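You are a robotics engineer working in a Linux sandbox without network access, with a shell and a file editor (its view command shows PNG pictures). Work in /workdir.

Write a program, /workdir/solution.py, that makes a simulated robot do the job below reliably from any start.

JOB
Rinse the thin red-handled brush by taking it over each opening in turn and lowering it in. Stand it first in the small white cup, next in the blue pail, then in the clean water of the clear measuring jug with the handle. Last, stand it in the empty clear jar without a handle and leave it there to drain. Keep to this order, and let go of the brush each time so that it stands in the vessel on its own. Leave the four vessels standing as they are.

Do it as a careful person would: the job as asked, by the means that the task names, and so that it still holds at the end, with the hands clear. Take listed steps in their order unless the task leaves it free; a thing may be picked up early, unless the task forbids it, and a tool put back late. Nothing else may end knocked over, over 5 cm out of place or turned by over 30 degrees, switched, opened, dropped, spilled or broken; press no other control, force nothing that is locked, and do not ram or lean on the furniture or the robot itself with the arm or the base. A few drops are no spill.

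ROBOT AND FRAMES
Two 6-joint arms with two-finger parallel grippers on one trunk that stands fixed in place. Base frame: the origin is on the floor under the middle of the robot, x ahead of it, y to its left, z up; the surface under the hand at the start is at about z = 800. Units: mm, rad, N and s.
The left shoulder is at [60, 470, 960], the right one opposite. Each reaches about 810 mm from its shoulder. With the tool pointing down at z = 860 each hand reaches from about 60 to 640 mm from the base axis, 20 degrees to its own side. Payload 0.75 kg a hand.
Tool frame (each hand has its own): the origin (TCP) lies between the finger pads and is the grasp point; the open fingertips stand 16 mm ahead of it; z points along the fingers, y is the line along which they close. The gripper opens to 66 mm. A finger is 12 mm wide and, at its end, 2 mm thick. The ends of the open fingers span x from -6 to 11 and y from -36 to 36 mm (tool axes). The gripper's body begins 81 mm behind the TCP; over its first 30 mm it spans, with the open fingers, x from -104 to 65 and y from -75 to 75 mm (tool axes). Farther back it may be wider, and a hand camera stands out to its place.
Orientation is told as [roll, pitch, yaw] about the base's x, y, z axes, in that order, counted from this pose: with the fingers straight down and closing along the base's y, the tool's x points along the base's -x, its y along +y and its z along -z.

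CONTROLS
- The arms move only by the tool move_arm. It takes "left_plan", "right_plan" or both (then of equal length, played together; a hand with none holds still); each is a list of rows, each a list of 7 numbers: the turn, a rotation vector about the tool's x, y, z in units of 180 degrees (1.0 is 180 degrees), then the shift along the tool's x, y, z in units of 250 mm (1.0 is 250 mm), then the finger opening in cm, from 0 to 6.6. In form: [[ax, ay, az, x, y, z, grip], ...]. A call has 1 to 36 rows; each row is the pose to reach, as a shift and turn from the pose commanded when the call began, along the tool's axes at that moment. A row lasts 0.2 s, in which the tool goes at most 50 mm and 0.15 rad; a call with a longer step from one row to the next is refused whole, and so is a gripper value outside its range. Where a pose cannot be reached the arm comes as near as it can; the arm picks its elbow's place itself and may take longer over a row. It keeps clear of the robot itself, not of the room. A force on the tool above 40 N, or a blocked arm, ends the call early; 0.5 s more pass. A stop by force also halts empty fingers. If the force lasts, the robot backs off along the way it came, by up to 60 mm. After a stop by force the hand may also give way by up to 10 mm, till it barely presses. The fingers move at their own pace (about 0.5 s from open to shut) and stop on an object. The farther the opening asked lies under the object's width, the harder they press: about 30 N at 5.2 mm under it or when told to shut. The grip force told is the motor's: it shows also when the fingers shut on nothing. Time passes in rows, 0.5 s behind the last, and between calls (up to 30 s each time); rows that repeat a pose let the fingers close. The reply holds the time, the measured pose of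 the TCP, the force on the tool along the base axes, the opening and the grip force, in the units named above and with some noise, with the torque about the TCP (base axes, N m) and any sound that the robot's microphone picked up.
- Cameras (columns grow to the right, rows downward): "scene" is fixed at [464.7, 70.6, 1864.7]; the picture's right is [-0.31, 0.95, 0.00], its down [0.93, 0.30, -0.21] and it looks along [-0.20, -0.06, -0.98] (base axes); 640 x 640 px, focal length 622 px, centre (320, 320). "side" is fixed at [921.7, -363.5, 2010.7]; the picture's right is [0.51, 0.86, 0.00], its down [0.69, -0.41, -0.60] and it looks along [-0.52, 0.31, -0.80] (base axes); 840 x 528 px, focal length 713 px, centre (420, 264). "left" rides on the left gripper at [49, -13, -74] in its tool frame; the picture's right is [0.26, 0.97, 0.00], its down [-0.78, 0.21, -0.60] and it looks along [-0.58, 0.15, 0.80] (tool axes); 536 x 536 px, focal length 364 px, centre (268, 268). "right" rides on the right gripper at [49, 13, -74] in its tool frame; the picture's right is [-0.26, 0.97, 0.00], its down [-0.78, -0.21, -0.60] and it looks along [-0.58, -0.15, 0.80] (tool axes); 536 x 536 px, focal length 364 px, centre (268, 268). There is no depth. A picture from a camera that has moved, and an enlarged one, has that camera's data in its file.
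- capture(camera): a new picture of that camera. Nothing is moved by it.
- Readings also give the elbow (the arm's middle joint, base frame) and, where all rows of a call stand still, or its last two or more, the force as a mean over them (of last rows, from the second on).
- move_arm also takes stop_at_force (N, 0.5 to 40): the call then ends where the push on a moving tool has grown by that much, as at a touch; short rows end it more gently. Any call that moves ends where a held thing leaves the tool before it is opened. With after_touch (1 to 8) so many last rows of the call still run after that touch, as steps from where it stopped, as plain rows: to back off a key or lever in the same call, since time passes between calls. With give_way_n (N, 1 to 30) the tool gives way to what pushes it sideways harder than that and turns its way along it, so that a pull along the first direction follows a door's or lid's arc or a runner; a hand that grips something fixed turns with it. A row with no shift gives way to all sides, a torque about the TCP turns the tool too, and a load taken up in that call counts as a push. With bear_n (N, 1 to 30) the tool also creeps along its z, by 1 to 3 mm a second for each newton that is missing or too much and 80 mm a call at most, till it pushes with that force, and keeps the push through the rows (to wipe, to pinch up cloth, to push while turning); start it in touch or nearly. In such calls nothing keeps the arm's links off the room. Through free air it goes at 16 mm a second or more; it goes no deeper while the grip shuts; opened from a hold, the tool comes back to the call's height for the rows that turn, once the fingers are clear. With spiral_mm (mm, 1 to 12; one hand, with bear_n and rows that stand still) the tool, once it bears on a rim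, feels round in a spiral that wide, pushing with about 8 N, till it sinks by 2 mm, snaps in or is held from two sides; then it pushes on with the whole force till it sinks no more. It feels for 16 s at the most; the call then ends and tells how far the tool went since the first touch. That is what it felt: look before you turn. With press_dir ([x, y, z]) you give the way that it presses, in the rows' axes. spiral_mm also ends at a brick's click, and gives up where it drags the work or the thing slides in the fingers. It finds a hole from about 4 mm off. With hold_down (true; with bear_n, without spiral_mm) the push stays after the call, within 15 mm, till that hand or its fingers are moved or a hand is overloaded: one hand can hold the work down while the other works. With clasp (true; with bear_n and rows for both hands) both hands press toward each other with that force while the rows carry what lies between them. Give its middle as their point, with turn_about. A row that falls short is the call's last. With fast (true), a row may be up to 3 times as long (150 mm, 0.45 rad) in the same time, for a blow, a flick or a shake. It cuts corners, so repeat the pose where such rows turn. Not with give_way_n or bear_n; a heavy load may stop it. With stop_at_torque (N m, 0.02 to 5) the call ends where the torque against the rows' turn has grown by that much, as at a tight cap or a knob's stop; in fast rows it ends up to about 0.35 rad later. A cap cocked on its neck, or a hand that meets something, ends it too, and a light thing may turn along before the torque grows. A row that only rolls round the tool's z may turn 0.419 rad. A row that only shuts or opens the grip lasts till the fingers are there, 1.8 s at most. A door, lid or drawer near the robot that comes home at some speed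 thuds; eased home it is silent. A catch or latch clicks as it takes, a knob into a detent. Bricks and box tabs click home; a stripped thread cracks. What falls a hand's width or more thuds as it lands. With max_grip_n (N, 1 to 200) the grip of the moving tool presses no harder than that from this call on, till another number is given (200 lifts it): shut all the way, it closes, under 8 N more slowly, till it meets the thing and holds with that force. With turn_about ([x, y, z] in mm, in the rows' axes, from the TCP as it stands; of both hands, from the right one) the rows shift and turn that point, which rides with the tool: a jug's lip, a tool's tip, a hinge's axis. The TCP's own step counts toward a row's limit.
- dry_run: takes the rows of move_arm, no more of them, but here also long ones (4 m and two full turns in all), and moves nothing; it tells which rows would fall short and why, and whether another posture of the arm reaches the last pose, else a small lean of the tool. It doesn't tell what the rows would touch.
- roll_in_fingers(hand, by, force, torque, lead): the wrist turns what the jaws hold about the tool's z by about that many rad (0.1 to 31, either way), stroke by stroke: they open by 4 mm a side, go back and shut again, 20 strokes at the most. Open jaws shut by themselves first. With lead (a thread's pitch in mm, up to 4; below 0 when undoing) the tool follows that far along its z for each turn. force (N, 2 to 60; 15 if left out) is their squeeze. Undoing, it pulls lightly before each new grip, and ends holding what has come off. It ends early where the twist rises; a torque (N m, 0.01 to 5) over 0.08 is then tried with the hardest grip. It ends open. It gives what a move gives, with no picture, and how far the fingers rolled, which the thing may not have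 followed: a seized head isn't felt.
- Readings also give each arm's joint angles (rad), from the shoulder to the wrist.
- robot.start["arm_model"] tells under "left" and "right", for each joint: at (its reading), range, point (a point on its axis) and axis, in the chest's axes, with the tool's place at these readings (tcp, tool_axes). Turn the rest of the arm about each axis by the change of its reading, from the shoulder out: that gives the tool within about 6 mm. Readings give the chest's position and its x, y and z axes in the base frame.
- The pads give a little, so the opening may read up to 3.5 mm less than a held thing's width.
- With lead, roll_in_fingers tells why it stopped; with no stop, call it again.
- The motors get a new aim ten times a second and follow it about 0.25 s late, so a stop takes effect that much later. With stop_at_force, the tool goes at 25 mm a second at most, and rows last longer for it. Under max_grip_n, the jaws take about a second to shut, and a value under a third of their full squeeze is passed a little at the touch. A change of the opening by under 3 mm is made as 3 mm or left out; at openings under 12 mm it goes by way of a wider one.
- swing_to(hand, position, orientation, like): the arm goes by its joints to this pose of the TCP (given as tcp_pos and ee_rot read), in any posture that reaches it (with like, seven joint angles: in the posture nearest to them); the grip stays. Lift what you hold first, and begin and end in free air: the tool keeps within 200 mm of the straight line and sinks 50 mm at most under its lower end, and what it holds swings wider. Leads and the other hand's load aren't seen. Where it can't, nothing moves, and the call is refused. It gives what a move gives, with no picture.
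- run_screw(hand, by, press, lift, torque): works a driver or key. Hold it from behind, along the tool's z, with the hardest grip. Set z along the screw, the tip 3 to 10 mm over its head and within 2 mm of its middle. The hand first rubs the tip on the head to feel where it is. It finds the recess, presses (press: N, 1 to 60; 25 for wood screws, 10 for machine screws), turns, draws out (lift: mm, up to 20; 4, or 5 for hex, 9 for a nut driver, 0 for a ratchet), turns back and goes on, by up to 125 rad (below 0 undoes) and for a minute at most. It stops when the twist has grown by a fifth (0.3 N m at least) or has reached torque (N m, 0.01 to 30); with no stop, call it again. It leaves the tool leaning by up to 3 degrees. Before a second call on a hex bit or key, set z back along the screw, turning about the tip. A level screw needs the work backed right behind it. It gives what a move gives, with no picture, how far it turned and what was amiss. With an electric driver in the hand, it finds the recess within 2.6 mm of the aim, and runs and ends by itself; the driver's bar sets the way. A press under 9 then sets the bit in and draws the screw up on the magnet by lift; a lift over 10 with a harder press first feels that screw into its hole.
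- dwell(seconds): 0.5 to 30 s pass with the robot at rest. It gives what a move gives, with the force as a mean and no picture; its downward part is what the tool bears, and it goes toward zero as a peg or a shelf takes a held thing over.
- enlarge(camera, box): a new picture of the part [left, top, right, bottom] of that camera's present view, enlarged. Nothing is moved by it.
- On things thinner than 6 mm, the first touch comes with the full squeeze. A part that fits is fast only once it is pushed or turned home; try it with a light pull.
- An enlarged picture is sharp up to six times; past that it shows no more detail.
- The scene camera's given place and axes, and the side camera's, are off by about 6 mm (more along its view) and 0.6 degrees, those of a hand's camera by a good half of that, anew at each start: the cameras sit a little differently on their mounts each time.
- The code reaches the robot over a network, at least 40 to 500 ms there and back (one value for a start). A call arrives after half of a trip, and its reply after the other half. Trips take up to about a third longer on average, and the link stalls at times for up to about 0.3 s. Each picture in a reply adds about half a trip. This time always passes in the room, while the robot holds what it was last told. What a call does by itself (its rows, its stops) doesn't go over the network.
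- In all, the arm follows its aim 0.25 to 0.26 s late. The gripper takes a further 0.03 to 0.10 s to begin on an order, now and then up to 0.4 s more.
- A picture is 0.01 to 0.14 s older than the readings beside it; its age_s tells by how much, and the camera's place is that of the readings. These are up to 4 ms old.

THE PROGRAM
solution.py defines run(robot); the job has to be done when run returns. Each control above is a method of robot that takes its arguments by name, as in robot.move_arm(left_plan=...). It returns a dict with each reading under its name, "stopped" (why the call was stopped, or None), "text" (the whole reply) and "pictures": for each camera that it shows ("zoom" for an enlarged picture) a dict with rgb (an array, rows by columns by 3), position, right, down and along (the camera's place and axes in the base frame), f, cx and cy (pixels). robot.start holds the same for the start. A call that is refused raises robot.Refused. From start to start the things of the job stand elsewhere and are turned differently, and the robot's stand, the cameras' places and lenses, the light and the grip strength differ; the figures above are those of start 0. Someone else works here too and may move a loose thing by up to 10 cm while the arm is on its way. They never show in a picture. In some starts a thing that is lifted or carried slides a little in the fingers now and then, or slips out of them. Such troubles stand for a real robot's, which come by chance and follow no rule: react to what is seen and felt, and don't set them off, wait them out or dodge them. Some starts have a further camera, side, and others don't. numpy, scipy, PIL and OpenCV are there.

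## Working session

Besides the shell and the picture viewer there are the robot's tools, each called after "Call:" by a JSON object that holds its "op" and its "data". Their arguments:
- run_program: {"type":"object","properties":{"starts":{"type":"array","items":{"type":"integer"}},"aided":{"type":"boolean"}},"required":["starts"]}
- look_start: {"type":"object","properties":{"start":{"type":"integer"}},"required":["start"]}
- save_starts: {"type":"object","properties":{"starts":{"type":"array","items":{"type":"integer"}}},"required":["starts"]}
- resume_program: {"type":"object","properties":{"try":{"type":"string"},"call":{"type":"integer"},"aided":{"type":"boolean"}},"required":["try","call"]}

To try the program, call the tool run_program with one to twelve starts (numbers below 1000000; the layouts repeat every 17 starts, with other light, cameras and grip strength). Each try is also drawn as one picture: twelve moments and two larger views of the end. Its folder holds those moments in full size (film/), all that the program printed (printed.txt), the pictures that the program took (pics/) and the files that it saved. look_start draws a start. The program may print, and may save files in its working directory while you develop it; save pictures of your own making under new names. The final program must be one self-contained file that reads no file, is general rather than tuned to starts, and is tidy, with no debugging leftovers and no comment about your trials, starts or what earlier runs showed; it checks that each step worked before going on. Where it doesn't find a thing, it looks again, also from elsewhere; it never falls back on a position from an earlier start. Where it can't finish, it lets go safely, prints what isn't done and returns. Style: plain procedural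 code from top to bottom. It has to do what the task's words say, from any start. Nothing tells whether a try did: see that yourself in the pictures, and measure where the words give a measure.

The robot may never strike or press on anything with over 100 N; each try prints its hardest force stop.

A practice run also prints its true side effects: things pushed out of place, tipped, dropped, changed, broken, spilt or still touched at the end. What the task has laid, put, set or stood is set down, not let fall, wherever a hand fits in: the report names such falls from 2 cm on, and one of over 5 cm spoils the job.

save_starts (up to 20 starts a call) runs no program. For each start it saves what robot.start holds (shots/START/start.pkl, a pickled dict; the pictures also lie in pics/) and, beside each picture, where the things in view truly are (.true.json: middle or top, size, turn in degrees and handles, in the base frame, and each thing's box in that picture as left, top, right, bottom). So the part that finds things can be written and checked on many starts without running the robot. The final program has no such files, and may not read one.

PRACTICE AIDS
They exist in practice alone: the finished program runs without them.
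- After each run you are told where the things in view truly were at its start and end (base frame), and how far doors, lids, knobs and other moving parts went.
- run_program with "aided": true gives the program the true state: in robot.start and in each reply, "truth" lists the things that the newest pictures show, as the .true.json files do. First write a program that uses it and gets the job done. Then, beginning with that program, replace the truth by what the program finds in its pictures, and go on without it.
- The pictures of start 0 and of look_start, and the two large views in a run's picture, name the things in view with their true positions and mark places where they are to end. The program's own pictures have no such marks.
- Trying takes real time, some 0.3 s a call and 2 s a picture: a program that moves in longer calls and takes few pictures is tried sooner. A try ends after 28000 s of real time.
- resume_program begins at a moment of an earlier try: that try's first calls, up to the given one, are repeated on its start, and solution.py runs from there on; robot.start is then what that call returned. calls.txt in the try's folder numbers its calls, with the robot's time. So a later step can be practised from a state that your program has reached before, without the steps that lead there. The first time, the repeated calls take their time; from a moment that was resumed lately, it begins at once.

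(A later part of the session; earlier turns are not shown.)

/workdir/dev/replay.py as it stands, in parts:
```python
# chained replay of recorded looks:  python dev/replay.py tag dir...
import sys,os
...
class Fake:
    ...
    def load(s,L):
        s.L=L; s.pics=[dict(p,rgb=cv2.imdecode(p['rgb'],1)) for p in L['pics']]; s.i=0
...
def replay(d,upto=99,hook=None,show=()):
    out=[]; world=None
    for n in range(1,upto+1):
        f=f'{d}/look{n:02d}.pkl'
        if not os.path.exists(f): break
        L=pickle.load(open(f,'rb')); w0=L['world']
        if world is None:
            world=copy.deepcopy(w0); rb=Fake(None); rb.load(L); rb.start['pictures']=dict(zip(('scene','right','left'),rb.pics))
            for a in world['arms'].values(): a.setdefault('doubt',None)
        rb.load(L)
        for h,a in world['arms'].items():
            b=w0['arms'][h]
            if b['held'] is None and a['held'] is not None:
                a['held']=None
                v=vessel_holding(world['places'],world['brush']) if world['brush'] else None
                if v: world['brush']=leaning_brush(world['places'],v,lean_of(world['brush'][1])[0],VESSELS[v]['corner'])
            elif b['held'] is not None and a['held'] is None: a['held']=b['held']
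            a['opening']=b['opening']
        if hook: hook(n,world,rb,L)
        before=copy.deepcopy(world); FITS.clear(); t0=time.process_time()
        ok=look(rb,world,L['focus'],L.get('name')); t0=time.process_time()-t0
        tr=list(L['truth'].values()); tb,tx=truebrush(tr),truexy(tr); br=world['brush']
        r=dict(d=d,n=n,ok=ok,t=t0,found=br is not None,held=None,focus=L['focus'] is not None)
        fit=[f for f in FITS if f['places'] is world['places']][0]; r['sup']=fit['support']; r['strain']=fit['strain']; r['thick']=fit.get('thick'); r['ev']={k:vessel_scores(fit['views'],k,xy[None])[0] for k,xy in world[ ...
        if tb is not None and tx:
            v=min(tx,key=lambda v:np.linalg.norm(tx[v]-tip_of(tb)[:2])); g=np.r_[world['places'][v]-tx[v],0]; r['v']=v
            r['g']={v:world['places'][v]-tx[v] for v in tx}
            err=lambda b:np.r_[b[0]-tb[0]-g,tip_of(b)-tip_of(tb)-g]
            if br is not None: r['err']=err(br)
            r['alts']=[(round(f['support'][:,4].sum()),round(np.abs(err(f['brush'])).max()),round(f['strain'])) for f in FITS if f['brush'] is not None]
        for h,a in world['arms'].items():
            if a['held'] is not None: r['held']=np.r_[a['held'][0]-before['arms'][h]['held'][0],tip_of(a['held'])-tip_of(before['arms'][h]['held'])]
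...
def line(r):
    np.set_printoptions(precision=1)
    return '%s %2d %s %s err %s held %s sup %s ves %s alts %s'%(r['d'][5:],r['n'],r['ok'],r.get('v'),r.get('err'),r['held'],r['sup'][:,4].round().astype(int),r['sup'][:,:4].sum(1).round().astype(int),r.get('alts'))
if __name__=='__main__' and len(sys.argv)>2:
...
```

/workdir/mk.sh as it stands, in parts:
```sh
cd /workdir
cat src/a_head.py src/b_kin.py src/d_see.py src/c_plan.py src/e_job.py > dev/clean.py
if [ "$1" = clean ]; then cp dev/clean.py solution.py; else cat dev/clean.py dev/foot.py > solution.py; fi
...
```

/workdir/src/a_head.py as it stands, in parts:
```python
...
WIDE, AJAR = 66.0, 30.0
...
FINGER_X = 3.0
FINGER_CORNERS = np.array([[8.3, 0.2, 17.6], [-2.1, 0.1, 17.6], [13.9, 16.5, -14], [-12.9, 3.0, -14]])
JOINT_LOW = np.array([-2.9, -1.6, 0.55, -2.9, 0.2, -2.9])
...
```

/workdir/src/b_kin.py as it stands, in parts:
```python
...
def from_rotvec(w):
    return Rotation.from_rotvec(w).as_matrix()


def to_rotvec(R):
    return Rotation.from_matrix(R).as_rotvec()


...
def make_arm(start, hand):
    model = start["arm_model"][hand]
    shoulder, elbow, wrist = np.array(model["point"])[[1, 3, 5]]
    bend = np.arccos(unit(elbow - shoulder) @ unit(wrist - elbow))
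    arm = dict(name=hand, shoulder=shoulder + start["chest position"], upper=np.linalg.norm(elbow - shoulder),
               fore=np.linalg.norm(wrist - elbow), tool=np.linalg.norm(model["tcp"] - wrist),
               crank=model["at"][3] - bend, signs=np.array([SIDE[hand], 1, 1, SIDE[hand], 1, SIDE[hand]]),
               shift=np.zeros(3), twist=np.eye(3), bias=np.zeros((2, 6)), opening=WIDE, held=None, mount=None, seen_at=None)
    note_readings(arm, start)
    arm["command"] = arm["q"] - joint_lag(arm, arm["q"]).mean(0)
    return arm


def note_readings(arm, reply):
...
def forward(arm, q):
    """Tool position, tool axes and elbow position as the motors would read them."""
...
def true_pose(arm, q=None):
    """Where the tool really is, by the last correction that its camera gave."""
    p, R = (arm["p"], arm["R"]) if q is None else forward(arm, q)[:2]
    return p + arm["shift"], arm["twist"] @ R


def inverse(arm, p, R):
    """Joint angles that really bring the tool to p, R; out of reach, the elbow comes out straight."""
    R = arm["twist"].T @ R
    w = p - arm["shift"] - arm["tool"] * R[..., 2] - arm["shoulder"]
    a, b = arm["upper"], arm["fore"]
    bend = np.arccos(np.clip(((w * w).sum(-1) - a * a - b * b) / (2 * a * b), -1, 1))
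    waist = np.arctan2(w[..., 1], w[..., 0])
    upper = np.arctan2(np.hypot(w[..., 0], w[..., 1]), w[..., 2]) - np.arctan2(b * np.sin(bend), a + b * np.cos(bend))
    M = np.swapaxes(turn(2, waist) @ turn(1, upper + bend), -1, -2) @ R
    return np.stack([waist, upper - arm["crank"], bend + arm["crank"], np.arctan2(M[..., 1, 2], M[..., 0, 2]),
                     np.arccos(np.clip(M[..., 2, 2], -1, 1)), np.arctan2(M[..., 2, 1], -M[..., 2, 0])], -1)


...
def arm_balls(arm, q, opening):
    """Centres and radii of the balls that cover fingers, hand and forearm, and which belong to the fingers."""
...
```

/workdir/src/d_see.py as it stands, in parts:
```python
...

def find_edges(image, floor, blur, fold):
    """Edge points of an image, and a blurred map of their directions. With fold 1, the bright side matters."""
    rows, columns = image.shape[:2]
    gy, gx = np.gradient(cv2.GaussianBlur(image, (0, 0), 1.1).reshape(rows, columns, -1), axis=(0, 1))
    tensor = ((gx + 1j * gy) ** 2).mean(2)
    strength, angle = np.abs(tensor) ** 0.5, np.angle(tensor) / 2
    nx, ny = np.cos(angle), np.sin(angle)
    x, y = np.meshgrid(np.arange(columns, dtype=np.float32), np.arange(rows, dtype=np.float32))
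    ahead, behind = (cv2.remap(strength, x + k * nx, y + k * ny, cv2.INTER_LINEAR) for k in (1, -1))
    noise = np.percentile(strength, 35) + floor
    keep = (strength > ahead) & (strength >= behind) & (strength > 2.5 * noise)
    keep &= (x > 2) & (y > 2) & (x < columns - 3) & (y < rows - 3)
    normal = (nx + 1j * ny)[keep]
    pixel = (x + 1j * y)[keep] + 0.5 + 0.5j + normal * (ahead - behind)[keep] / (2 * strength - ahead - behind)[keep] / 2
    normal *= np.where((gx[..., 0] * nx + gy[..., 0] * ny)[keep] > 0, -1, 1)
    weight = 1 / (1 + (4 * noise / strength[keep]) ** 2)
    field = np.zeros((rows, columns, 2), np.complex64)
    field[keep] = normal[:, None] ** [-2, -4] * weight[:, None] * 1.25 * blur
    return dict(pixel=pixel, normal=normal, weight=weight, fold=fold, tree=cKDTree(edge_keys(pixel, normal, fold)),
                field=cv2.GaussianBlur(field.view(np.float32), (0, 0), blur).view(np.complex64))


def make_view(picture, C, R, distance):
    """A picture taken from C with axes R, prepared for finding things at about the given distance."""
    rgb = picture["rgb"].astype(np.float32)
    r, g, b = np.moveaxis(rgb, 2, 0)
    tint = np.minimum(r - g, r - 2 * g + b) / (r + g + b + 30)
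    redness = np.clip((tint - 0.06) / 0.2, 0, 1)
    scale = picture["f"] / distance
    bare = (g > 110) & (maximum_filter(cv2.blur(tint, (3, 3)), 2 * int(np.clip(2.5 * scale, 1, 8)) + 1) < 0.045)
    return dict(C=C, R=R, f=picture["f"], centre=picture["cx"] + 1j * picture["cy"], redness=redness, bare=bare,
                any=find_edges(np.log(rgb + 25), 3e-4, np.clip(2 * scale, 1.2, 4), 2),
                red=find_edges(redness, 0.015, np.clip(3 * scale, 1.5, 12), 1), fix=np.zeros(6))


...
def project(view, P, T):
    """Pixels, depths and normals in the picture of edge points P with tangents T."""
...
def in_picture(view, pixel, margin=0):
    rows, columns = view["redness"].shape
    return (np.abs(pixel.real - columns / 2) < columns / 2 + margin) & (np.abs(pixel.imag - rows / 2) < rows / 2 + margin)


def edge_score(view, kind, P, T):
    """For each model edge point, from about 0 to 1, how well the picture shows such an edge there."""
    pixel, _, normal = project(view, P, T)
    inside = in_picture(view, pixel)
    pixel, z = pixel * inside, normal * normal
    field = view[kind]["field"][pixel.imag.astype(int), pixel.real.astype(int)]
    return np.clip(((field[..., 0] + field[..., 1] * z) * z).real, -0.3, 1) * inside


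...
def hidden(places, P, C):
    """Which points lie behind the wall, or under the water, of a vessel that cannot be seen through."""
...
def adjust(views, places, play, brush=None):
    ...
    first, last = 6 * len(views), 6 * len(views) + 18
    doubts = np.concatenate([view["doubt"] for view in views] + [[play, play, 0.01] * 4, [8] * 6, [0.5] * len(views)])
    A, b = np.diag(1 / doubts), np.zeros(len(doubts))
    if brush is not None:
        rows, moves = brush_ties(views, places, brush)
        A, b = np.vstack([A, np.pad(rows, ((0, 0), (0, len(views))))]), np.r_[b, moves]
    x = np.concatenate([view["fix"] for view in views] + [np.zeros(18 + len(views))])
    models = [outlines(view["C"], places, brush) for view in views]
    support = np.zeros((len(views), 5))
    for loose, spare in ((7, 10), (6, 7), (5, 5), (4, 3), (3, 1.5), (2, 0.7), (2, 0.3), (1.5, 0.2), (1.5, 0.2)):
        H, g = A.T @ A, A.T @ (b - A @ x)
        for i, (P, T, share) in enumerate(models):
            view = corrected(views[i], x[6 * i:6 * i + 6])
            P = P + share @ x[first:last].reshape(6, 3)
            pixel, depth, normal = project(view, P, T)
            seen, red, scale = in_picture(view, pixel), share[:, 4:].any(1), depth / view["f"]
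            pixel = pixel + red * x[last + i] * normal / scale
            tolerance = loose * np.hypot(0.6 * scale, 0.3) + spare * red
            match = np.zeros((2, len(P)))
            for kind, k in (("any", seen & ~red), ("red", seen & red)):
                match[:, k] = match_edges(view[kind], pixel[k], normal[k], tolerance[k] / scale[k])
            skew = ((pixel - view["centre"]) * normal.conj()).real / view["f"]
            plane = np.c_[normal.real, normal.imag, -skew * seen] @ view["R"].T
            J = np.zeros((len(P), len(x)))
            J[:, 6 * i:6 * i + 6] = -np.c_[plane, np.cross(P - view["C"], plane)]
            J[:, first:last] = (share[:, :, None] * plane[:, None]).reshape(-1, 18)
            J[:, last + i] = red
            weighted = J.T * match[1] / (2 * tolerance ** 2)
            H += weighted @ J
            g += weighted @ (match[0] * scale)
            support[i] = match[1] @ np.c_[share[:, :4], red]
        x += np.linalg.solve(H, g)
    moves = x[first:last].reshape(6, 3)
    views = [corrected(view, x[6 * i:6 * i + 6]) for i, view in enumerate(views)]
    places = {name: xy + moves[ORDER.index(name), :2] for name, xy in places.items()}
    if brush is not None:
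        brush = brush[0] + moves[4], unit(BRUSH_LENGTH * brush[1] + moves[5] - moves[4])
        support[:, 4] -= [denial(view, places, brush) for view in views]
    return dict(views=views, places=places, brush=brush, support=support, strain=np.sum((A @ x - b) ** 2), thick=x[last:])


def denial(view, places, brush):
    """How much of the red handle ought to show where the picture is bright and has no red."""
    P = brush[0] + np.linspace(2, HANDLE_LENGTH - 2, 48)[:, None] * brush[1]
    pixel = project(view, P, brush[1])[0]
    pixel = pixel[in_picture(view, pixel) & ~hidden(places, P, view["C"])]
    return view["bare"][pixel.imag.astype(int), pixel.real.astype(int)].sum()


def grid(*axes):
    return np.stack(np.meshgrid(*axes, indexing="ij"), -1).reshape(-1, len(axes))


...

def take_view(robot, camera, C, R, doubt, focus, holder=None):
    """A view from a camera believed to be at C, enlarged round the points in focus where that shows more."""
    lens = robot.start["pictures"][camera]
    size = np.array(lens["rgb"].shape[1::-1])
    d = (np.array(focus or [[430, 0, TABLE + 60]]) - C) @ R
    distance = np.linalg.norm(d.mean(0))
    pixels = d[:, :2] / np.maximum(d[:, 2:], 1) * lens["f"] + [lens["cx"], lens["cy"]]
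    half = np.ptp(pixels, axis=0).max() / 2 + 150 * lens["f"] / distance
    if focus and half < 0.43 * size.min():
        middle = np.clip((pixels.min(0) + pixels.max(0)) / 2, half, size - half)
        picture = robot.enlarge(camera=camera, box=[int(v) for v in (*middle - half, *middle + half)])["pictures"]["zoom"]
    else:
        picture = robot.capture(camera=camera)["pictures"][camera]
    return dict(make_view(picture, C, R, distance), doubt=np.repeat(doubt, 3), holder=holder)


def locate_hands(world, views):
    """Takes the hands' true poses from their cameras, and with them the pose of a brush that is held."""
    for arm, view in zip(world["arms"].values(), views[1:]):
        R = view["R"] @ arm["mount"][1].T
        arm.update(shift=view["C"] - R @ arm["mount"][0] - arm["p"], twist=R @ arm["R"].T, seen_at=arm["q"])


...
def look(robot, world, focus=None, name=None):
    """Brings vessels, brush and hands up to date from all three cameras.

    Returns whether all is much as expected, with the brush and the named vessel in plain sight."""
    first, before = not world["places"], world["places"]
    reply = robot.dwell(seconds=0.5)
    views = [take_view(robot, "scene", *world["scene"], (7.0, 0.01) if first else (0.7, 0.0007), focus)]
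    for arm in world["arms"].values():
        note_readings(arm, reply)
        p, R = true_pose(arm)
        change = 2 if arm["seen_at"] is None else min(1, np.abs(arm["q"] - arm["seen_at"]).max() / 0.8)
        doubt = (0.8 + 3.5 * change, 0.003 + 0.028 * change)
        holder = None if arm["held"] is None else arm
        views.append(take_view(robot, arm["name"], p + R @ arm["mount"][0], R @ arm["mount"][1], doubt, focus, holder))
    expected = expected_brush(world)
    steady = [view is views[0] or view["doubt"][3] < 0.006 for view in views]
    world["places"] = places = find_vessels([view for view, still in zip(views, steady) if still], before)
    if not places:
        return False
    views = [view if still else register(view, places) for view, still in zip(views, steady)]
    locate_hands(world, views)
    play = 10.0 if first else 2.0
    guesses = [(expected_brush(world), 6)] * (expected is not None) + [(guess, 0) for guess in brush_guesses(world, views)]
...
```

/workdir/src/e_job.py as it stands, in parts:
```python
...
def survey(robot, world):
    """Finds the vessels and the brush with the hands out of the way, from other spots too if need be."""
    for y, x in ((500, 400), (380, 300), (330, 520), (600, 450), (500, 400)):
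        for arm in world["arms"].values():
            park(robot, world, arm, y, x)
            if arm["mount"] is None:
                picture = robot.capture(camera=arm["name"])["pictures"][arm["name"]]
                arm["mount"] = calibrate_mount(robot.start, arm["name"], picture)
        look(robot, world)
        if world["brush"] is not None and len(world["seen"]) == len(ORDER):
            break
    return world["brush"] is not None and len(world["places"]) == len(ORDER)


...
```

View /workdir/dev/a.png

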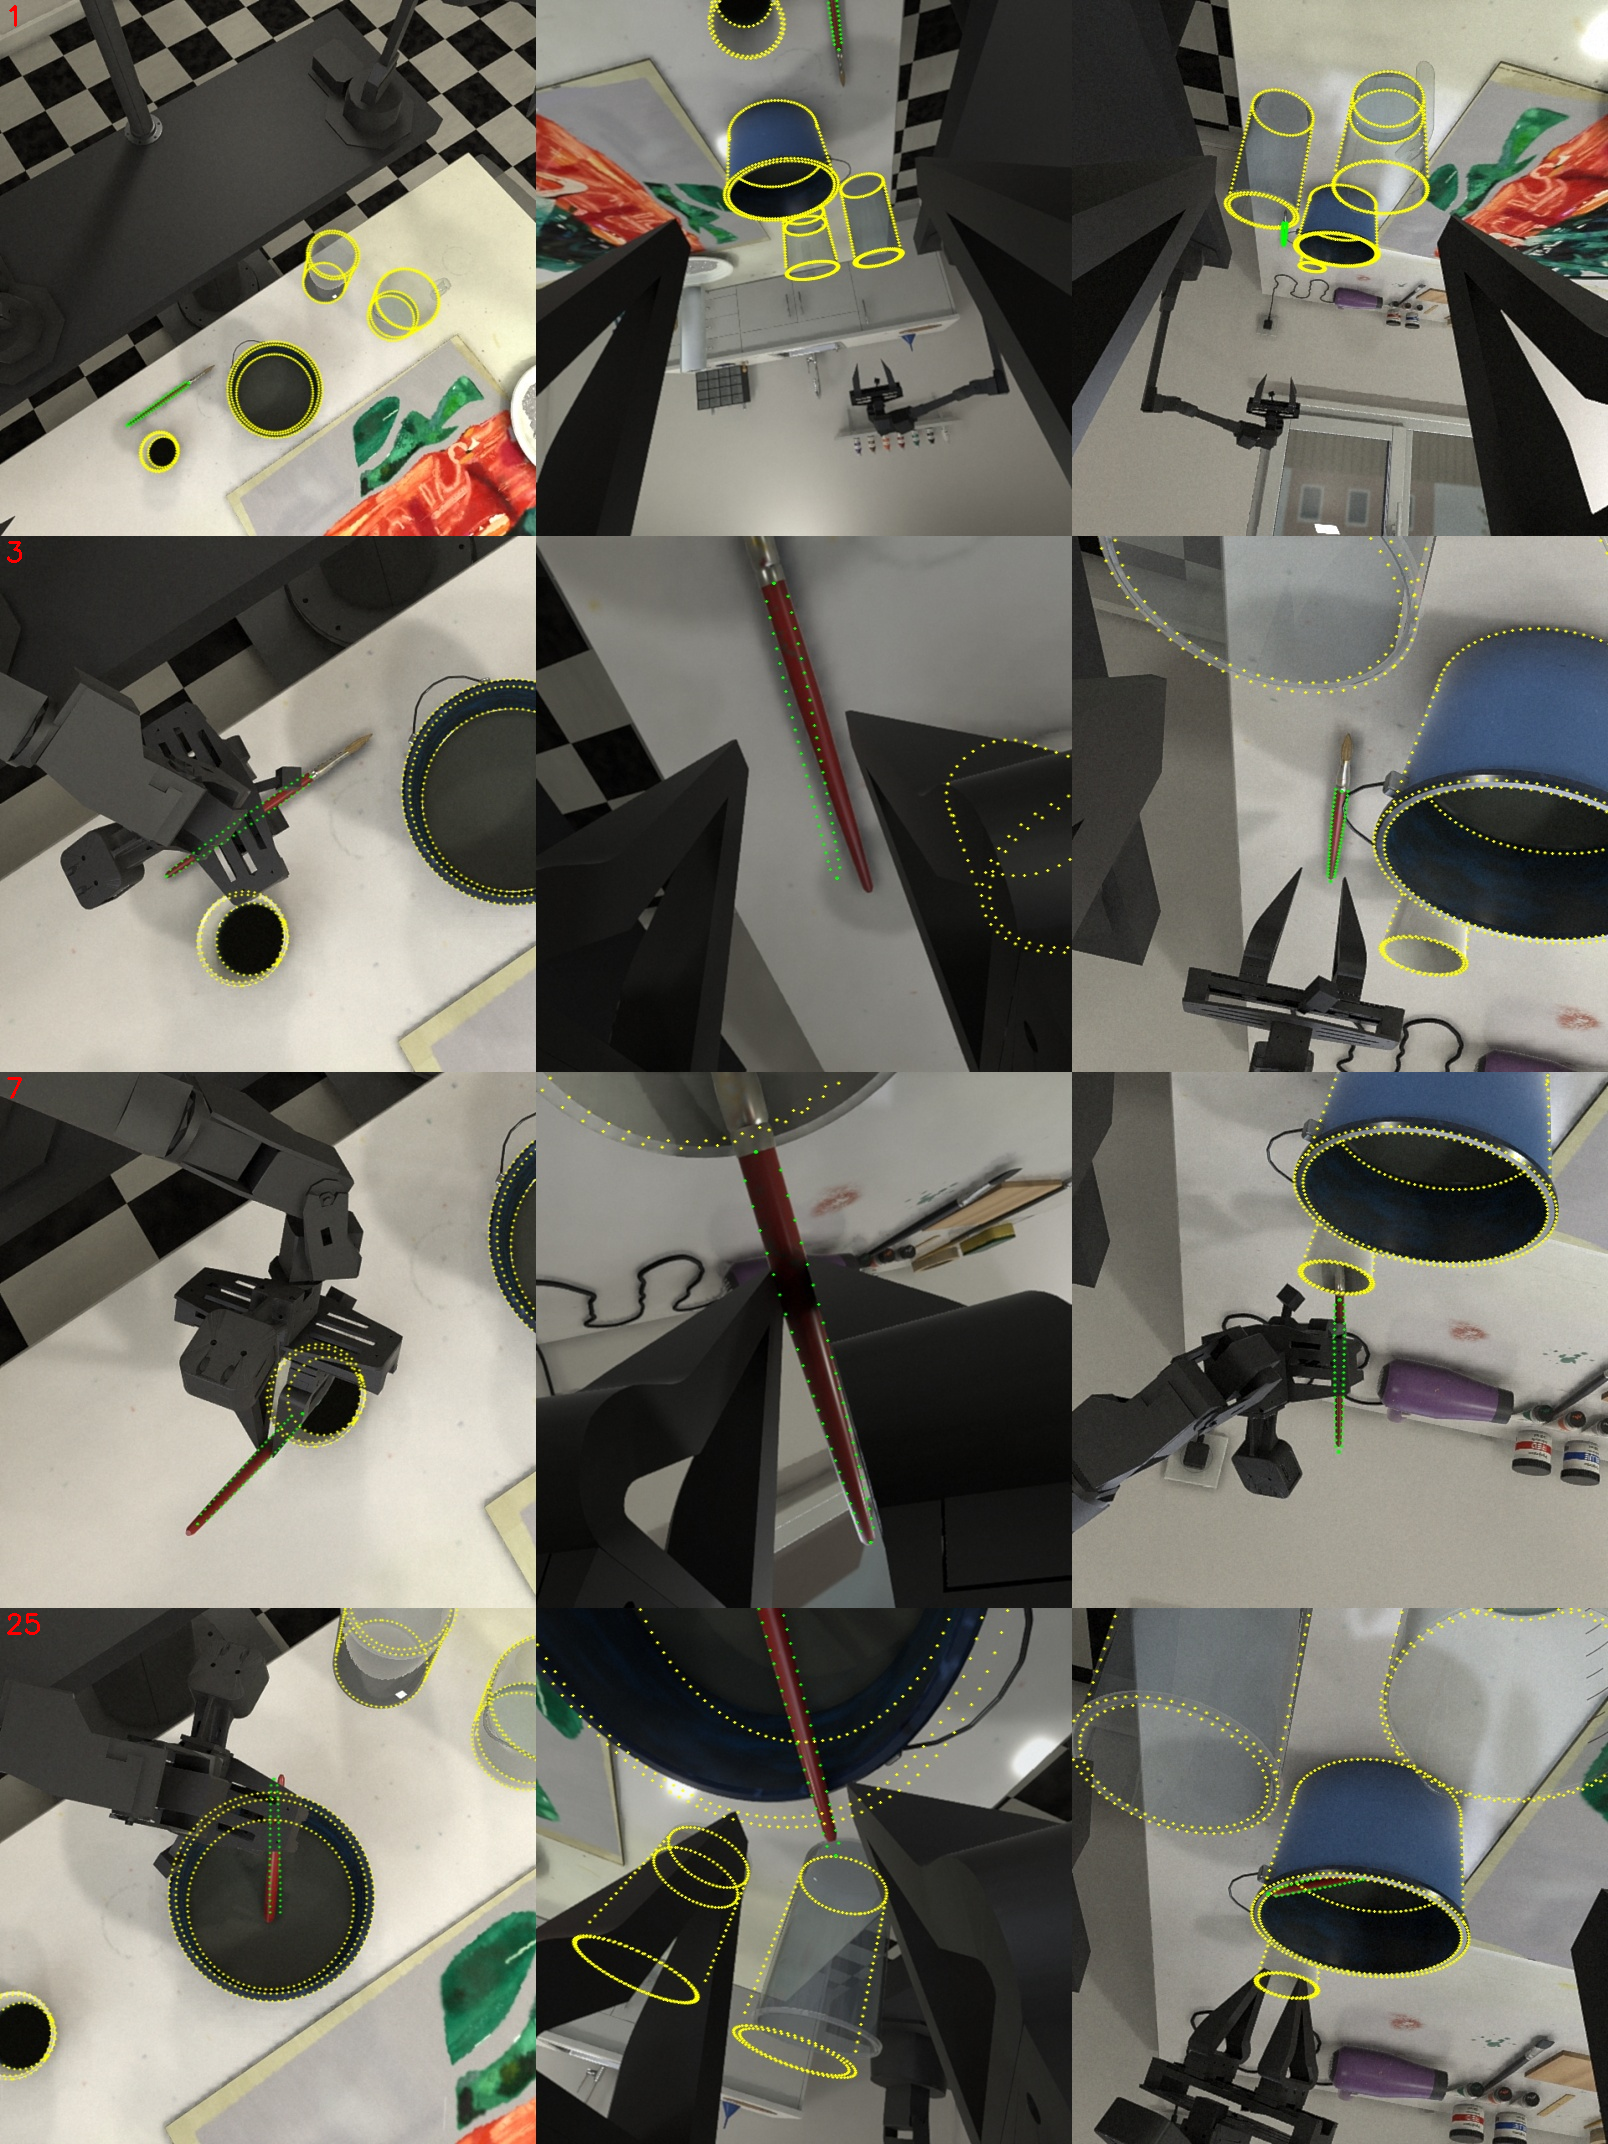

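```bash
cd /workdir; rm -rf dev/src_v2; cp -r src dev/src_v2; python - <<'E'
import re
def sub(f,a,b,n=1):
    s=open(f).read(); assert s.count(a)>=1,(f,a); open(f,'w').write(s.replace(a,b) if n==0 else s.replace(a,b,n))
H,K,S,J='src/a_head.py','src/b_kin.py','src/d_see.py','src/e_job.py'
sub(H,'''FINGER_CORNERS = np.array([[8.3, 0.2, 17.6], [-2.1, 0.1, 17.6], [13.9, 16.5, -14], [-12.9, 3.0, -14]])''',
'''FINGER_CORNERS = np.array([[8.3, 0.2, 17.6], [-2.1, 0.1, 17.6], [13.9, 16.5, -14], [-12.9, 3.0, -14],
                           [10, 4, 20], [21, 0, -62], [21, 45, -58], [12, 45, -40], [-20, 0, -70], [-20, 45, -70]])''')
sub(K,'''shift=np.zeros(3), twist=np.eye(3), bias=np.zeros((2, 6)), opening=WIDE, held=None, mount=None, seen_at=None)''',
'''shift=np.zeros(3), twist=np.eye(3), errors=[], seen_at=None, bias=np.zeros((2, 6)), opening=WIDE, held=None, mount=None)''')
sub(K,'''def inverse(arm, p, R):''','''def error_map(arm):
    """How offsets in the joints, and a shift of the whole arm, shift and twist the tool in the present posture."""
    p, R, _ = forward(arm, arm["q"] + 1e-3 * np.eye(7, 6, -1))
    return np.c_[1e3 * np.c_[p[1:] - p[0], to_rotvec(R[1:] @ R[0].T)].T, np.eye(6, 3)]


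def tool_error(arm):
    return np.r_[arm["shift"], to_rotvec(arm["twist"])]


def usual_error(arm):
    """The shift and twist to be expected in the present posture, from those that were seen well in other postures."""
    rows = [np.eye(9, 10) / np.repeat([0.02, 0.03, 7], 3)[:, None]] + [e / np.repeat([2.5, 0.012], 3)[:, None] for e in arm["errors"]]
    rows = np.vstack(rows)
    return error_map(arm) @ np.linalg.lstsq(rows[:, :-1], rows[:, -1], rcond=None)[0]


def inverse(arm, p, R):''')
sub(S,'''def find_edges(image, floor, blur, fold):''','''def find_edges(image, floor, blur, fold, allowed=True):''')
sub(S,'''keep = (strength > ahead) & (strength >= behind) & (strength > 2.5 * noise)''','''keep = allowed & (strength > ahead) & (strength >= behind) & (strength > 2.5 * noise)''')
sub(S,'''def make_view(picture, C, R, distance):''','''def free_pixels(view, brightness, arms):
    """Where the dark arms do not block the view."""
    near = np.zeros(brightness.shape, np.uint8)
    for arm in arms:
        p, R = true_pose(arm)
        shapes = [p + ((FINGER_CORNERS + [0, arm["width"] / 2, 0]) * [1, side, 1]) @ R.T for side in (-1, 1)]
        if np.linalg.norm(p - view["C"]) > 120:
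            shapes += [P + (radius + 8) * grid(*[[-1, 1]] * 3) for P, radius, _ in zip(*arm_balls(arm, arm["q"], arm["width"]))]
        for P in shapes:
            pixel, depth, _ = project(view, P, P)
            if depth.min() > 3:
                cv2.fillConvexPoly(near, cv2.convexHull(np.c_[pixel.real, pixel.imag].astype(np.int32)), 1)
    return ~maximum_filter((maximum_filter(near, 9) > 0) & (brightness < 0.55 * np.percentile(brightness, 92)), 7)


def make_view(picture, C, R, distance, arms=()):''')
sub(S,'''    return dict(C=C, R=R, f=picture["f"], centre=picture["cx"] + 1j * picture["cy"], redness=redness, bare=bare,
                any=find_edges(np.log(rgb + 25), 3e-4, np.clip(2 * scale, 1.2, 4), 2),
                red=find_edges(redness, 0.015, np.clip(3 * scale, 1.5, 12), 1), fix=np.zeros(6))
''','''    view = dict(C=C, R=R, f=picture["f"], centre=picture["cx"] + 1j * picture["cy"], fix=np.zeros(6), redness=redness, bare=bare)
    free = free_pixels(view, g, arms)
    return dict(view, free=free, any=find_edges(np.log(rgb + 25), 3e-4, np.clip(2 * scale, 1.2, 4), 2, free),
                red=find_edges(redness, 0.015, np.clip(3 * scale, 1.5, 12), 1))
''')
sub(S,'''def edge_score(view, kind, P, T):
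    """For each model edge point, from about 0 to 1, how well the picture shows such an edge there."""
    pixel, _, normal = project(view, P, T)
    inside = in_picture(view, pixel)
    pixel, z = pixel * inside, normal * normal
    field = view[kind]["field"][pixel.imag.astype(int), pixel.real.astype(int)]
    return np.clip(((field[..., 0] + field[..., 1] * z) * z).real, -0.3, 1) * inside
''','''def sample(view, image, pixel):
    """Values of an image at these pixels; outside of it, those of its corner."""
    pixel = pixel * in_picture(view, pixel)
    return image[pixel.imag.astype(int), pixel.real.astype(int)]


def edge_score(view, kind, P, T):
    """For each model edge point, from about 0 to 1, how well the picture shows such an edge there."""
    pixel, _, normal = project(view, P, T)
    field, z = sample(view, view[kind]["field"], pixel), normal * normal
    return np.clip(((field[..., 0] + field[..., 1] * z) * z).real, -0.3, 1) * in_picture(view, pixel)
''')
sub(S,'''    support = np.zeros((len(views), 5))''','''    support, visible = np.zeros((len(views), 5)), np.zeros(len(views))''')
sub(S,'''            seen, red, scale = in_picture(view, pixel), share[:, 4:].any(1), depth / view["f"]
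''','''            red, scale = share[:, 4:].any(1), depth / view["f"]
            seen = in_picture(view, pixel) & (red | sample(view, view["free"], pixel))
''')
sub(S,'''            support[i] = match[1] @ np.c_[share[:, :4], red]
''','''            support[i], visible[i] = match[1] @ np.c_[share[:, :4], red], np.sum(seen & ~red)
''')
sub(S,'''support=support, strain=np.sum((A @ x - b) ** 2), thick=x[last:])''','''support=support, visible=visible, strain=np.sum((A @ x - b) ** 2))''')
sub(S,'''    pixel = pixel[in_picture(view, pixel) & ~hidden(places, P, view["C"])]
    return view["bare"][pixel.imag.astype(int), pixel.real.astype(int)].sum()
''','''    return np.sum(sample(view, view["bare"], pixel) & in_picture(view, pixel) & ~hidden(places, P, view["C"]))
''')
sub(S,'''def take_view(robot, camera, C, R, doubt, focus, holder=None):''','''def take_view(robot, world, camera, C, R, doubt, focus, holder=None):''')
sub(S,'''make_view(picture, C, R, distance), doubt''','''make_view(picture, C, R, distance, world["arms"].values()), doubt''')
sub(S,''', twist=R @ arm["R"].T, seen_at=arm["q"])''',''', twist=R @ arm["R"].T)''')
sub(S,'''    views = [take_view(robot, "scene", *world["scene"], (7.0, 0.01) if first else (0.7, 0.0007), focus)]
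    for arm in world["arms"].values():
        note_readings(arm, reply)
        p, R = true_pose(arm)
        change = 2 if arm["seen_at"] is None else min(1, np.abs(arm["q"] - arm["seen_at"]).max() / 0.8)
        doubt = (0.8 + 3.5 * change, 0.003 + 0.028 * change)
        holder = None if arm["held"] is None else arm
        views.append(take_view(robot, arm["name"], p + R @ arm["mount"][0], R @ arm["mount"][1], doubt, focus, holder))
''','''    cameras = [("scene", *world["scene"], (7.0, 0.01) if first else (0.7, 0.0007), None)]
    for arm in world["arms"].values():
        note_readings(arm, reply)
        change = 2 if arm["seen_at"] is None else min(1, np.abs(arm["q"] - arm["seen_at"]).max() / 0.8)
        error = tool_error(arm) + min(1, change) * (usual_error(arm) - tool_error(arm))
        arm.update(shift=error[:3], twist=from_rotvec(error[3:]))
        p, R = true_pose(arm)
        doubt = (0.8 + 3.5 * change, 0.003 + 0.028 * change)
        cameras.append((arm["name"], p + R @ arm["mount"][0], R @ arm["mount"][1], doubt, None if arm["held"] is None else arm))
    views = [take_view(robot, world, focus, *camera) for camera in cameras]
''')
sub(S,'''def take_view(robot, world, camera, C, R, doubt, focus, holder=None):''','''def take_view(robot, world, focus, camera, C, R, doubt, holder):''')
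sub(S,'''    for arm in world["arms"].values():
        if arm["held"] is not None and brush is not None:
''','''    for arm, matched, visible in zip(world["arms"].values(), fit["support"][1:, :4].sum(1), fit["visible"][1:]):
        if matched > max(40, 0.4 * visible):
            if arm["seen_at"] is None or np.abs(arm["q"] - arm["seen_at"]).max() > 0.2:
                arm["errors"].append(np.c_[error_map(arm), tool_error(arm)])
            arm["seen_at"] = arm["q"]
        if arm["held"] is not None and brush is not None:
''')
# replay
sub('dev/replay.py',"for a in world['arms'].values(): a.setdefault('doubt',None)","for a in world['arms'].values(): a.setdefault('errors',[])")
sub('dev/replay.py',"r['thick']=fit.get('thick');","r['vis']=fit['visible']; r['doubt']=[v['doubt'][3] for v in fit['views']]; r['hold']=[v['holder'] is not None for v in fit['views']];")
sub('dev/replay.py',"ves %s alts %s'%(","ves %s vis %s alts %s'%(")
sub('dev/replay.py',".sum(1).round().astype(int),r.get('alts'))",".sum(1).round().astype(int),r['vis'].astype(int),r.get('alts'))")
E
cat > dev/rp.py <<'E'
# python dev/rp.py tag dir  -> one replay, pickled
import sys
tag,d=sys.argv[1:3]; sys.argv=sys.argv[:1]
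exec(open('/workdir/dev/replay.py').read())
os.makedirs(f'dev/R/{tag}',exist_ok=True)
pickle.dump(replay(d,46),open(f'dev/R/{tag}/{d.split("/")[-1]}.pkl','wb'))
E
cat > dev/rs.py <<'E'
import sys
tag=sys.argv[1]; quiet=len(sys.argv)>2; sys.argv=sys.argv[:1]
exec(open('/workdir/dev/replay.py').read())
R=sum([pickle.load(open(f,'rb')) for f in sorted(glob.glob(f'dev/R/{tag}/*.pkl'))],[])
E=np.array([r['err'] for r in R if 'err' in r]); m=np.maximum(np.linalg.norm(E[:,:3],axis=1),np.linalg.norm(E[:,3:],axis=1))
print(len(R),'notfound',sum(not r['found'] for r in R),'notok',sum(not r['ok'] for r in R),'rms',np.sqrt((E**2).mean(0)),'mean',E.mean(0),'pct',np.percentile(m,[50,75,90,97,99,100]),'t %.1f'%np.mean([r['t'] for r in R]))
V=np.array([(r['sup'][i,:4].sum(),r['vis'][i],r['doubt'][i],np.linalg.norm(r['fix'][i,:3]),np.linalg.norm(r['fix'][i,3:])) for r in R for i in (1,2) if r['n']>1])
k=V[:,1]>60; print('share pct',np.percentile(V[k,0]/V[k,1],[0,1,3,10,25,50,90]),'n',k.sum(),'of',len(k))
k=(V[:,0]>40)&(V[:,2]>.025); print('fix',k.sum(),np.percentile(V[k,3],[50,90,99,100]),np.percentile(V[k,4],[50,90,99,100]))
for r in R if not quiet else ():
    if not r['found'] or ('err' in r and np.abs(r['err']).max()>7) or (not r['ok'] and r['n']>1): print(' '.join(line(r).split()))
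E
echo runs/010_start10{13,16,22,12} | tr ' ' '\n' | timeout 560 xargs -P2 -n1 python dev/rp.py a; python dev/rs.py a
```

```text
166 notfound 26 notok 49 rms [1.97 2.39 3.8  2.31 2.99 3.68] mean [-0.31  0.43 -0.34  0.54  0.19  0.87] pct [ 3.22  4.4   7.08 14.31 23.06 23.89] t 2.1
share pct [0.09 0.1  0.21 0.31 0.34 0.37 0.48] n 284 of 324
fix 100 [ 3.47  6.62 10.64 12.26] [0.73 1.44 5.31 5.72]
010_start1012 5 False pail err [ 1.7 -0.2 -2.3 1.1 -0.2 3. ] held [-1. 0. 4.9 0.9 -0.3 -7.5] sup [31 50 36] ves [217 32 137] vis [360 47 306] alts [(100, 3, 7), (117, 3, 6)]
010_start1013 9 False cup err [ 1.7 2.6 3.3 1.4 -9.2 -3.4] held [ -2.1 -0. 14.6 -0.4 -0.2 -12.5] sup [36 20 16] ves [ 78 19 144] vis [114 43 324] alts [(51, 15, 7), (72, 9, 4)]
010_start1013 10 False cup err [ 2.4 0.2 12.1 4.8 -14.2 2.7] held [-8.6 0.2 13. -9.8 0. -9.7] sup [38 8 15] ves [ 74 15 138] vis [117 48 308] alts [(53, 17, 6), (61, 14, 4)]
010_start1013 11 False cup err [ 2. 1.1 6.6 0.5 -2.8 5.5] held [10.8 -0.4 8.2 8.3 0.4 -8.4] sup [43 27 17] ves [ 77 0 151] vis [124 0 363] alts [(61, 19, 2), (87, 7, 3)]
010_start1013 12 True cup err [ 2. 2.6 7.2 2.4 -1.7 6. ] held [-0.1 -0.5 1.7 -0.2 0.3 0.8] sup [34 23 27] ves [120 0 153] vis [185 0 363] alts [(84, 7, 5), (85, 7, 5)]
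010_start1013 14 False cup err [ 1.9 0.5 7.5 2.8 -4.8 6.1] held [ 0.5 0.2 -0.1 1. 0.7 2.1] sup [32 13 29] ves [ 93 8 121] vis [138 68 270] alts [(75, 8, 3), (54, 24, 5)]
010_start1013 15 False cup err [ 0.2 -0.7 -0.4 -0.9 -1.9 -0.2] held [ 6. -0. 0.3 5.4 0.6 -2.4] sup [30 13 39] ves [ 89 10 127] vis [130 68 268] alts [(74, 5, 2), (81, 2, 2)]
010_start1016 5 True cup err [ 6. 3.6 1.9 0.4 3.4 -8.5] held [ 0.4 0.7 -1.8 2.4 -1. 2.9] sup [ 0 24 12] ves [363 53 77] vis [530 210 202] alts [(36, 9, 12), (8, 41, 10)]
010_start1016 6 False cup err [ 2.6 2.4 -0.2 -2.5 0.1 0.7] held [ 1.4 0.2 0.1 0.6 -0.4 -1.9] sup [23 24 39] ves [123 4 160] vis [174 18 374] alts [(86, 3, 14), (75, 4, 15)]
010_start1016 7 False cup err None held [0. 0. 0. 0. 0. 0.] sup [0 0 0] ves [528 38 247] vis [998 185 801] alts [(-25, 25, 14), (-40, 41, 14)]
010_start1016 8 False cup err None held [0. 0. 0. 0. 0. 0.] sup [0 0 0] ves [522 83 218] vis [998 186 585] alts [(3, 4, 4), (-20, 20, 4)]
010_start1016 9 False cup err None held [0. 0. 0. 0. 0. 0.] sup [0 0 0] ves [519 93 147] vis [998 186 363] alts [(-24, 12, 5), (-23, 11, 6)]
010_start1016 10 False cup err [0.4 0.1 1.6 1.1 0.6 1.9] held [ 1.9 -0.1 -0.6 1.3 1.1 -2.1] sup [43 20 15] ves [176 59 108] vis [253 94 298] alts [(77, 2, 5), (74, 2, 2)]
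010_start1016 11 False cup err None held [0. 0. 0. 0. 0. 0.] sup [0 0 0] ves [518 36 233] vis [998 102 802] alts [(-19, 33, 3), (-17, 31, 3)]
010_start1016 12 False cup err None held [0. 0. 0. 0. 0. 0.] sup [0 0 0] ves [517 93 219] vis [998 193 577] alts [(-27, 20, 2), (-25, 21, 3)]
010_start1016 14 False cup err None held [0. 0. 0. 0. 0. 0.] sup [0 0 0] ves [524 38 261] vis [998 79 803] alts [(-26, 30, 4), (-26, 28, 4)]
010_start1016 15 False cup err [ 1.6 -0.2 1. 5.1 -1. 2.9] held [ 2.2 -0.8 5.3 -0.4 0.3 -1.4] sup [29 15 40] ves [192 37 170] vis [277 179 411] alts [(84, 5, 14), (53, 8, 9)]
010_start1016 16 False cup err None held [0. 0. 0. 0. 0. 0.] sup [0 0 0] ves [529 28 245] vis [998 93 808] alts [(-15, 52, 5), (-18, 49, 5)]
010_start1016 17 False cup err [ 0.2 -0.7 0. 3. 1.4 1.9] held [ 0.7 -0.5 0.9 0.3 -0.4 -0.2] sup [36 15 41] ves [188 24 112] vis [264 171 413] alts [(92, 3, 5), (89, 3, 5)]
010_start1016 18 False cup err None held [0. 0. 0. 0. 0. 0.] sup [0 0 0] ves [525 49 256] vis [998 127 809] alts [(-1, 54, 4), (-10, 62, 3)]
010_start1016 19 False cup err None held [0. 0. 0. 0. 0. 0.] sup [0 0 0] ves [519 77 218] vis [998 253 584] alts [(-11, 51, 3), (-6, 42, 3)]
010_start1016 20 False cup err None held [0. 0. 0. 0. 0. 0.] sup [0 0 0] ves [517 158 156] vis [998 348 353] alts [(-23, 48, 2), (-21, 46, 2)]
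010_start1016 21 False cup err None held [0. 0. 0. 0. 0. 0.] sup [0 0 0] ves [512 10 229] vis [998 31 676] alts [(-20, 50, 5), (-26, 56, 5)]
010_start1016 22 False cup err None held [0. 0. 0. 0. 0. 0.] sup [0 0 0] ves [522 43 214] vis [998 133 581] alts [(-28, 50, 2), (-28, 54, 2)]
010_start1016 23 False cup err [-7.5 -1.2 -1.6 3.7 0.5 5. ] held [-0.6 0.5 -3.8 0.4 0.7 -0.9] sup [31 20 23] ves [179 84 144] vis [261 172 367] alts [(74, 7, 6), (69, 5, 8)]
010_start1016 24 False cup err None held [0. 0. 0. 0. 0. 0.] sup [0 0 0] ves [506 34 221] vis [999 83 587] alts [(-27, 48, 2), (-30, 61, 3)]
010_start1016 25 False cup err None held [0. 0. 0. 0. 0. 0.] sup [0 0 0] ves [519 75 192] vis [998 256 434] alts [(-9, 43, 3), (-10, 44, 3)]
010_start1016 26 False cup err None held [0. 0. 0. 0. 0. 0.] sup [0 0 0] ves [519 162 172] vis [990 349 340] alts [(-22, 41, 3), (-22, 41, 3)]
010_start1016 27 False cup err None held [0. 0. 0. 0. 0. 0.] sup [0 0 0] ves [523 16 279] vis [998 94 818] alts [(-7, 51, 5), (-7, 51, 5)]
010_start1016 28 False cup err None held [0. 0. 0. 0. 0. 0.] sup [0 0 0] ves [520 37 225] vis [998 149 606] alts [(-27, 44, 2), (-27, 44, 2)]
010_start1016 30 False cup err None held [0. 0. 0. 0. 0. 0.] sup [0 0 0] ves [517 28 256] vis [998 127 701] alts [(-13, 46, 3), (-19, 47, 3)]
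010_start1016 31 False cup err None held [0. 0. 0. 0. 0. 0.] sup [0 0 0] ves [514 97 198] vis [999 256 484] alts [(-26, 34, 3), (-24, 29, 3)]
010_start1016 32 False cup err None held [0. 0. 0. 0. 0. 0.] sup [0 0 0] ves [520 159 182] vis [998 345 346] alts [(-22, 41, 2), (-23, 36, 2)]
010_start1016 33 False cup err None held [0. 0. 0. 0. 0. 0.] sup [0 0 0] ves [522 9 293] vis [998 13 809] alts [(5, 42, 1), (-7, 45, 1)]
010_start1016 34 False cup err None held [0. 0. 0. 0. 0. 0.] sup [0 0 0] ves [516 47 232] vis [999 135 605] alts [(-26, 40, 2), (-19, 40, 3)]
010_start1016 35 False cup err [-0.5 -0. -0.6 -0.4 -0. -0.3] held None sup [50 44 10] ves [517 365 239] vis [999 848 753] alts [(104, 1, 4), (73, 243, 2)]
010_start1016 39 False cup err [-0.5 0.9 1.3 -1.5 -1.2 1. ] held [ 18.1 0.8 -0. 6.7 0.3 -18.3] sup [ 2 21 37] ves [346 58 89] vis [479 104 218] alts [(19, 14, 4), (60, 1, 5)]
010_start1016 41 False cup err None held [0. 0. 0. 0. 0. 0.] sup [0 0 0] ves [514 44 252] vis [999 121 805] alts [(-22, 4, 2), (-16, 6, 2)]
010_start1016 43 False cup err None held [0. 0. 0. 0. 0. 0.] sup [0 0 0] ves [522 170 166] vis [999 367 363] alts [(-27, 11, 3), (-26, 11, 3)]
010_start1016 44 False cup err None held [0. 0. 0. 0. 0. 0.] sup [0 0 0] ves [528 23 290] vis [999 41 781] alts [(-23, 6, 1), (-25, 9, 2)]
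010_start1016 45 False cup err None held [0. 0. 0. 0. 0. 0.] sup [0 0 0] ves [522 49 242] vis [999 112 632] alts [(-14, 4, 1), (-14, 4, 1)]
010_start1016 46 False cup err [-2.2 -1.2 -1.2 0.9 0.1 1.1] held [-0.2 0.3 -0.2 -0.2 -0.1 -0.2] sup [44 20 44] ves [144 79 185] vis [203 126 394] alts [(108, 2, 4), (108, 2, 4)]
010_start1022 6 True cup err [ 6.2 -1.4 6.7 3.9 -4.3 7. ] held [ 0.4 -0.1 0.1 0.9 0.4 -2.7] sup [22 25 17] ves [190 0 145] vis [239 0 435] alts [(65, 7, 7), (60, 9, 7)]
010_start1022 7 True cup err [ 4.6 -1.6 7.2 3. -2.4 7.7] held [ 0.5 -0. -0.2 0.8 0.2 -2. ] sup [21 25 22] ves [164 0 155] vis [210 0 450] alts [(68, 8, 6), (73, 3, 8)]
010_start1022 11 False cup err [ 0. 2.4 -0.5 0.7 -0.2 -1.9] held None sup [28 42 16] ves [177 10 228] vis [236 17 577] alts [(85, 2, 4), (46, 31, 10), (89, 4, 4)]
010_start1022 12 False cup err [-6.6 11.2 14.4 -9.7 11.8 16.6] held None sup [ 28 42 -30] ves [538 74 267] vis [967 806 793] alts [(11, 3, 8), (40, 17, 10), (15, 14, 8)]
010_start1022 13 True cup err [-4.8 9.4 15.4 -7. 11.4 17.5] held None sup [ 31 43 -30] ves [537 79 266] vis [967 801 808] alts [(44, 17, 6), (43, 17, 6), (18, 15, 4)]
010_start1022 14 False cup err [-1.7 4.2 3.2 -4.6 3.6 4.8] held None sup [21 45 26] ves [159 17 219] vis [207 28 576] alts [(92, 5, 10), (53, 229, 4), (88, 4, 4)]
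010_start1022 15 False cup err [-6.1 11. 15.7 -8.6 12.4 17.8] held None sup [ 29 42 -26] ves [540 78 265] vis [967 808 796] alts [(11, 3, 11), (45, 18, 11), (13, 15, 8)]
010_start1022 16 True cup err [-5.5 10.5 16.6 -7.8 12.5 18.8] held None sup [ 28 43 -26] ves [539 83 263] vis [967 807 807] alts [(45, 19, 6), (43, 19, 6), (17, 16, 5)]
010_start1022 17 False cup err [-2. 4.6 3.6 -4.9 3.7 5.1] held None sup [25 41 24] ves [159 17 226] vis [209 28 577] alts [(90, 5, 11), (56, 229, 5), (88, 4, 4)]
```

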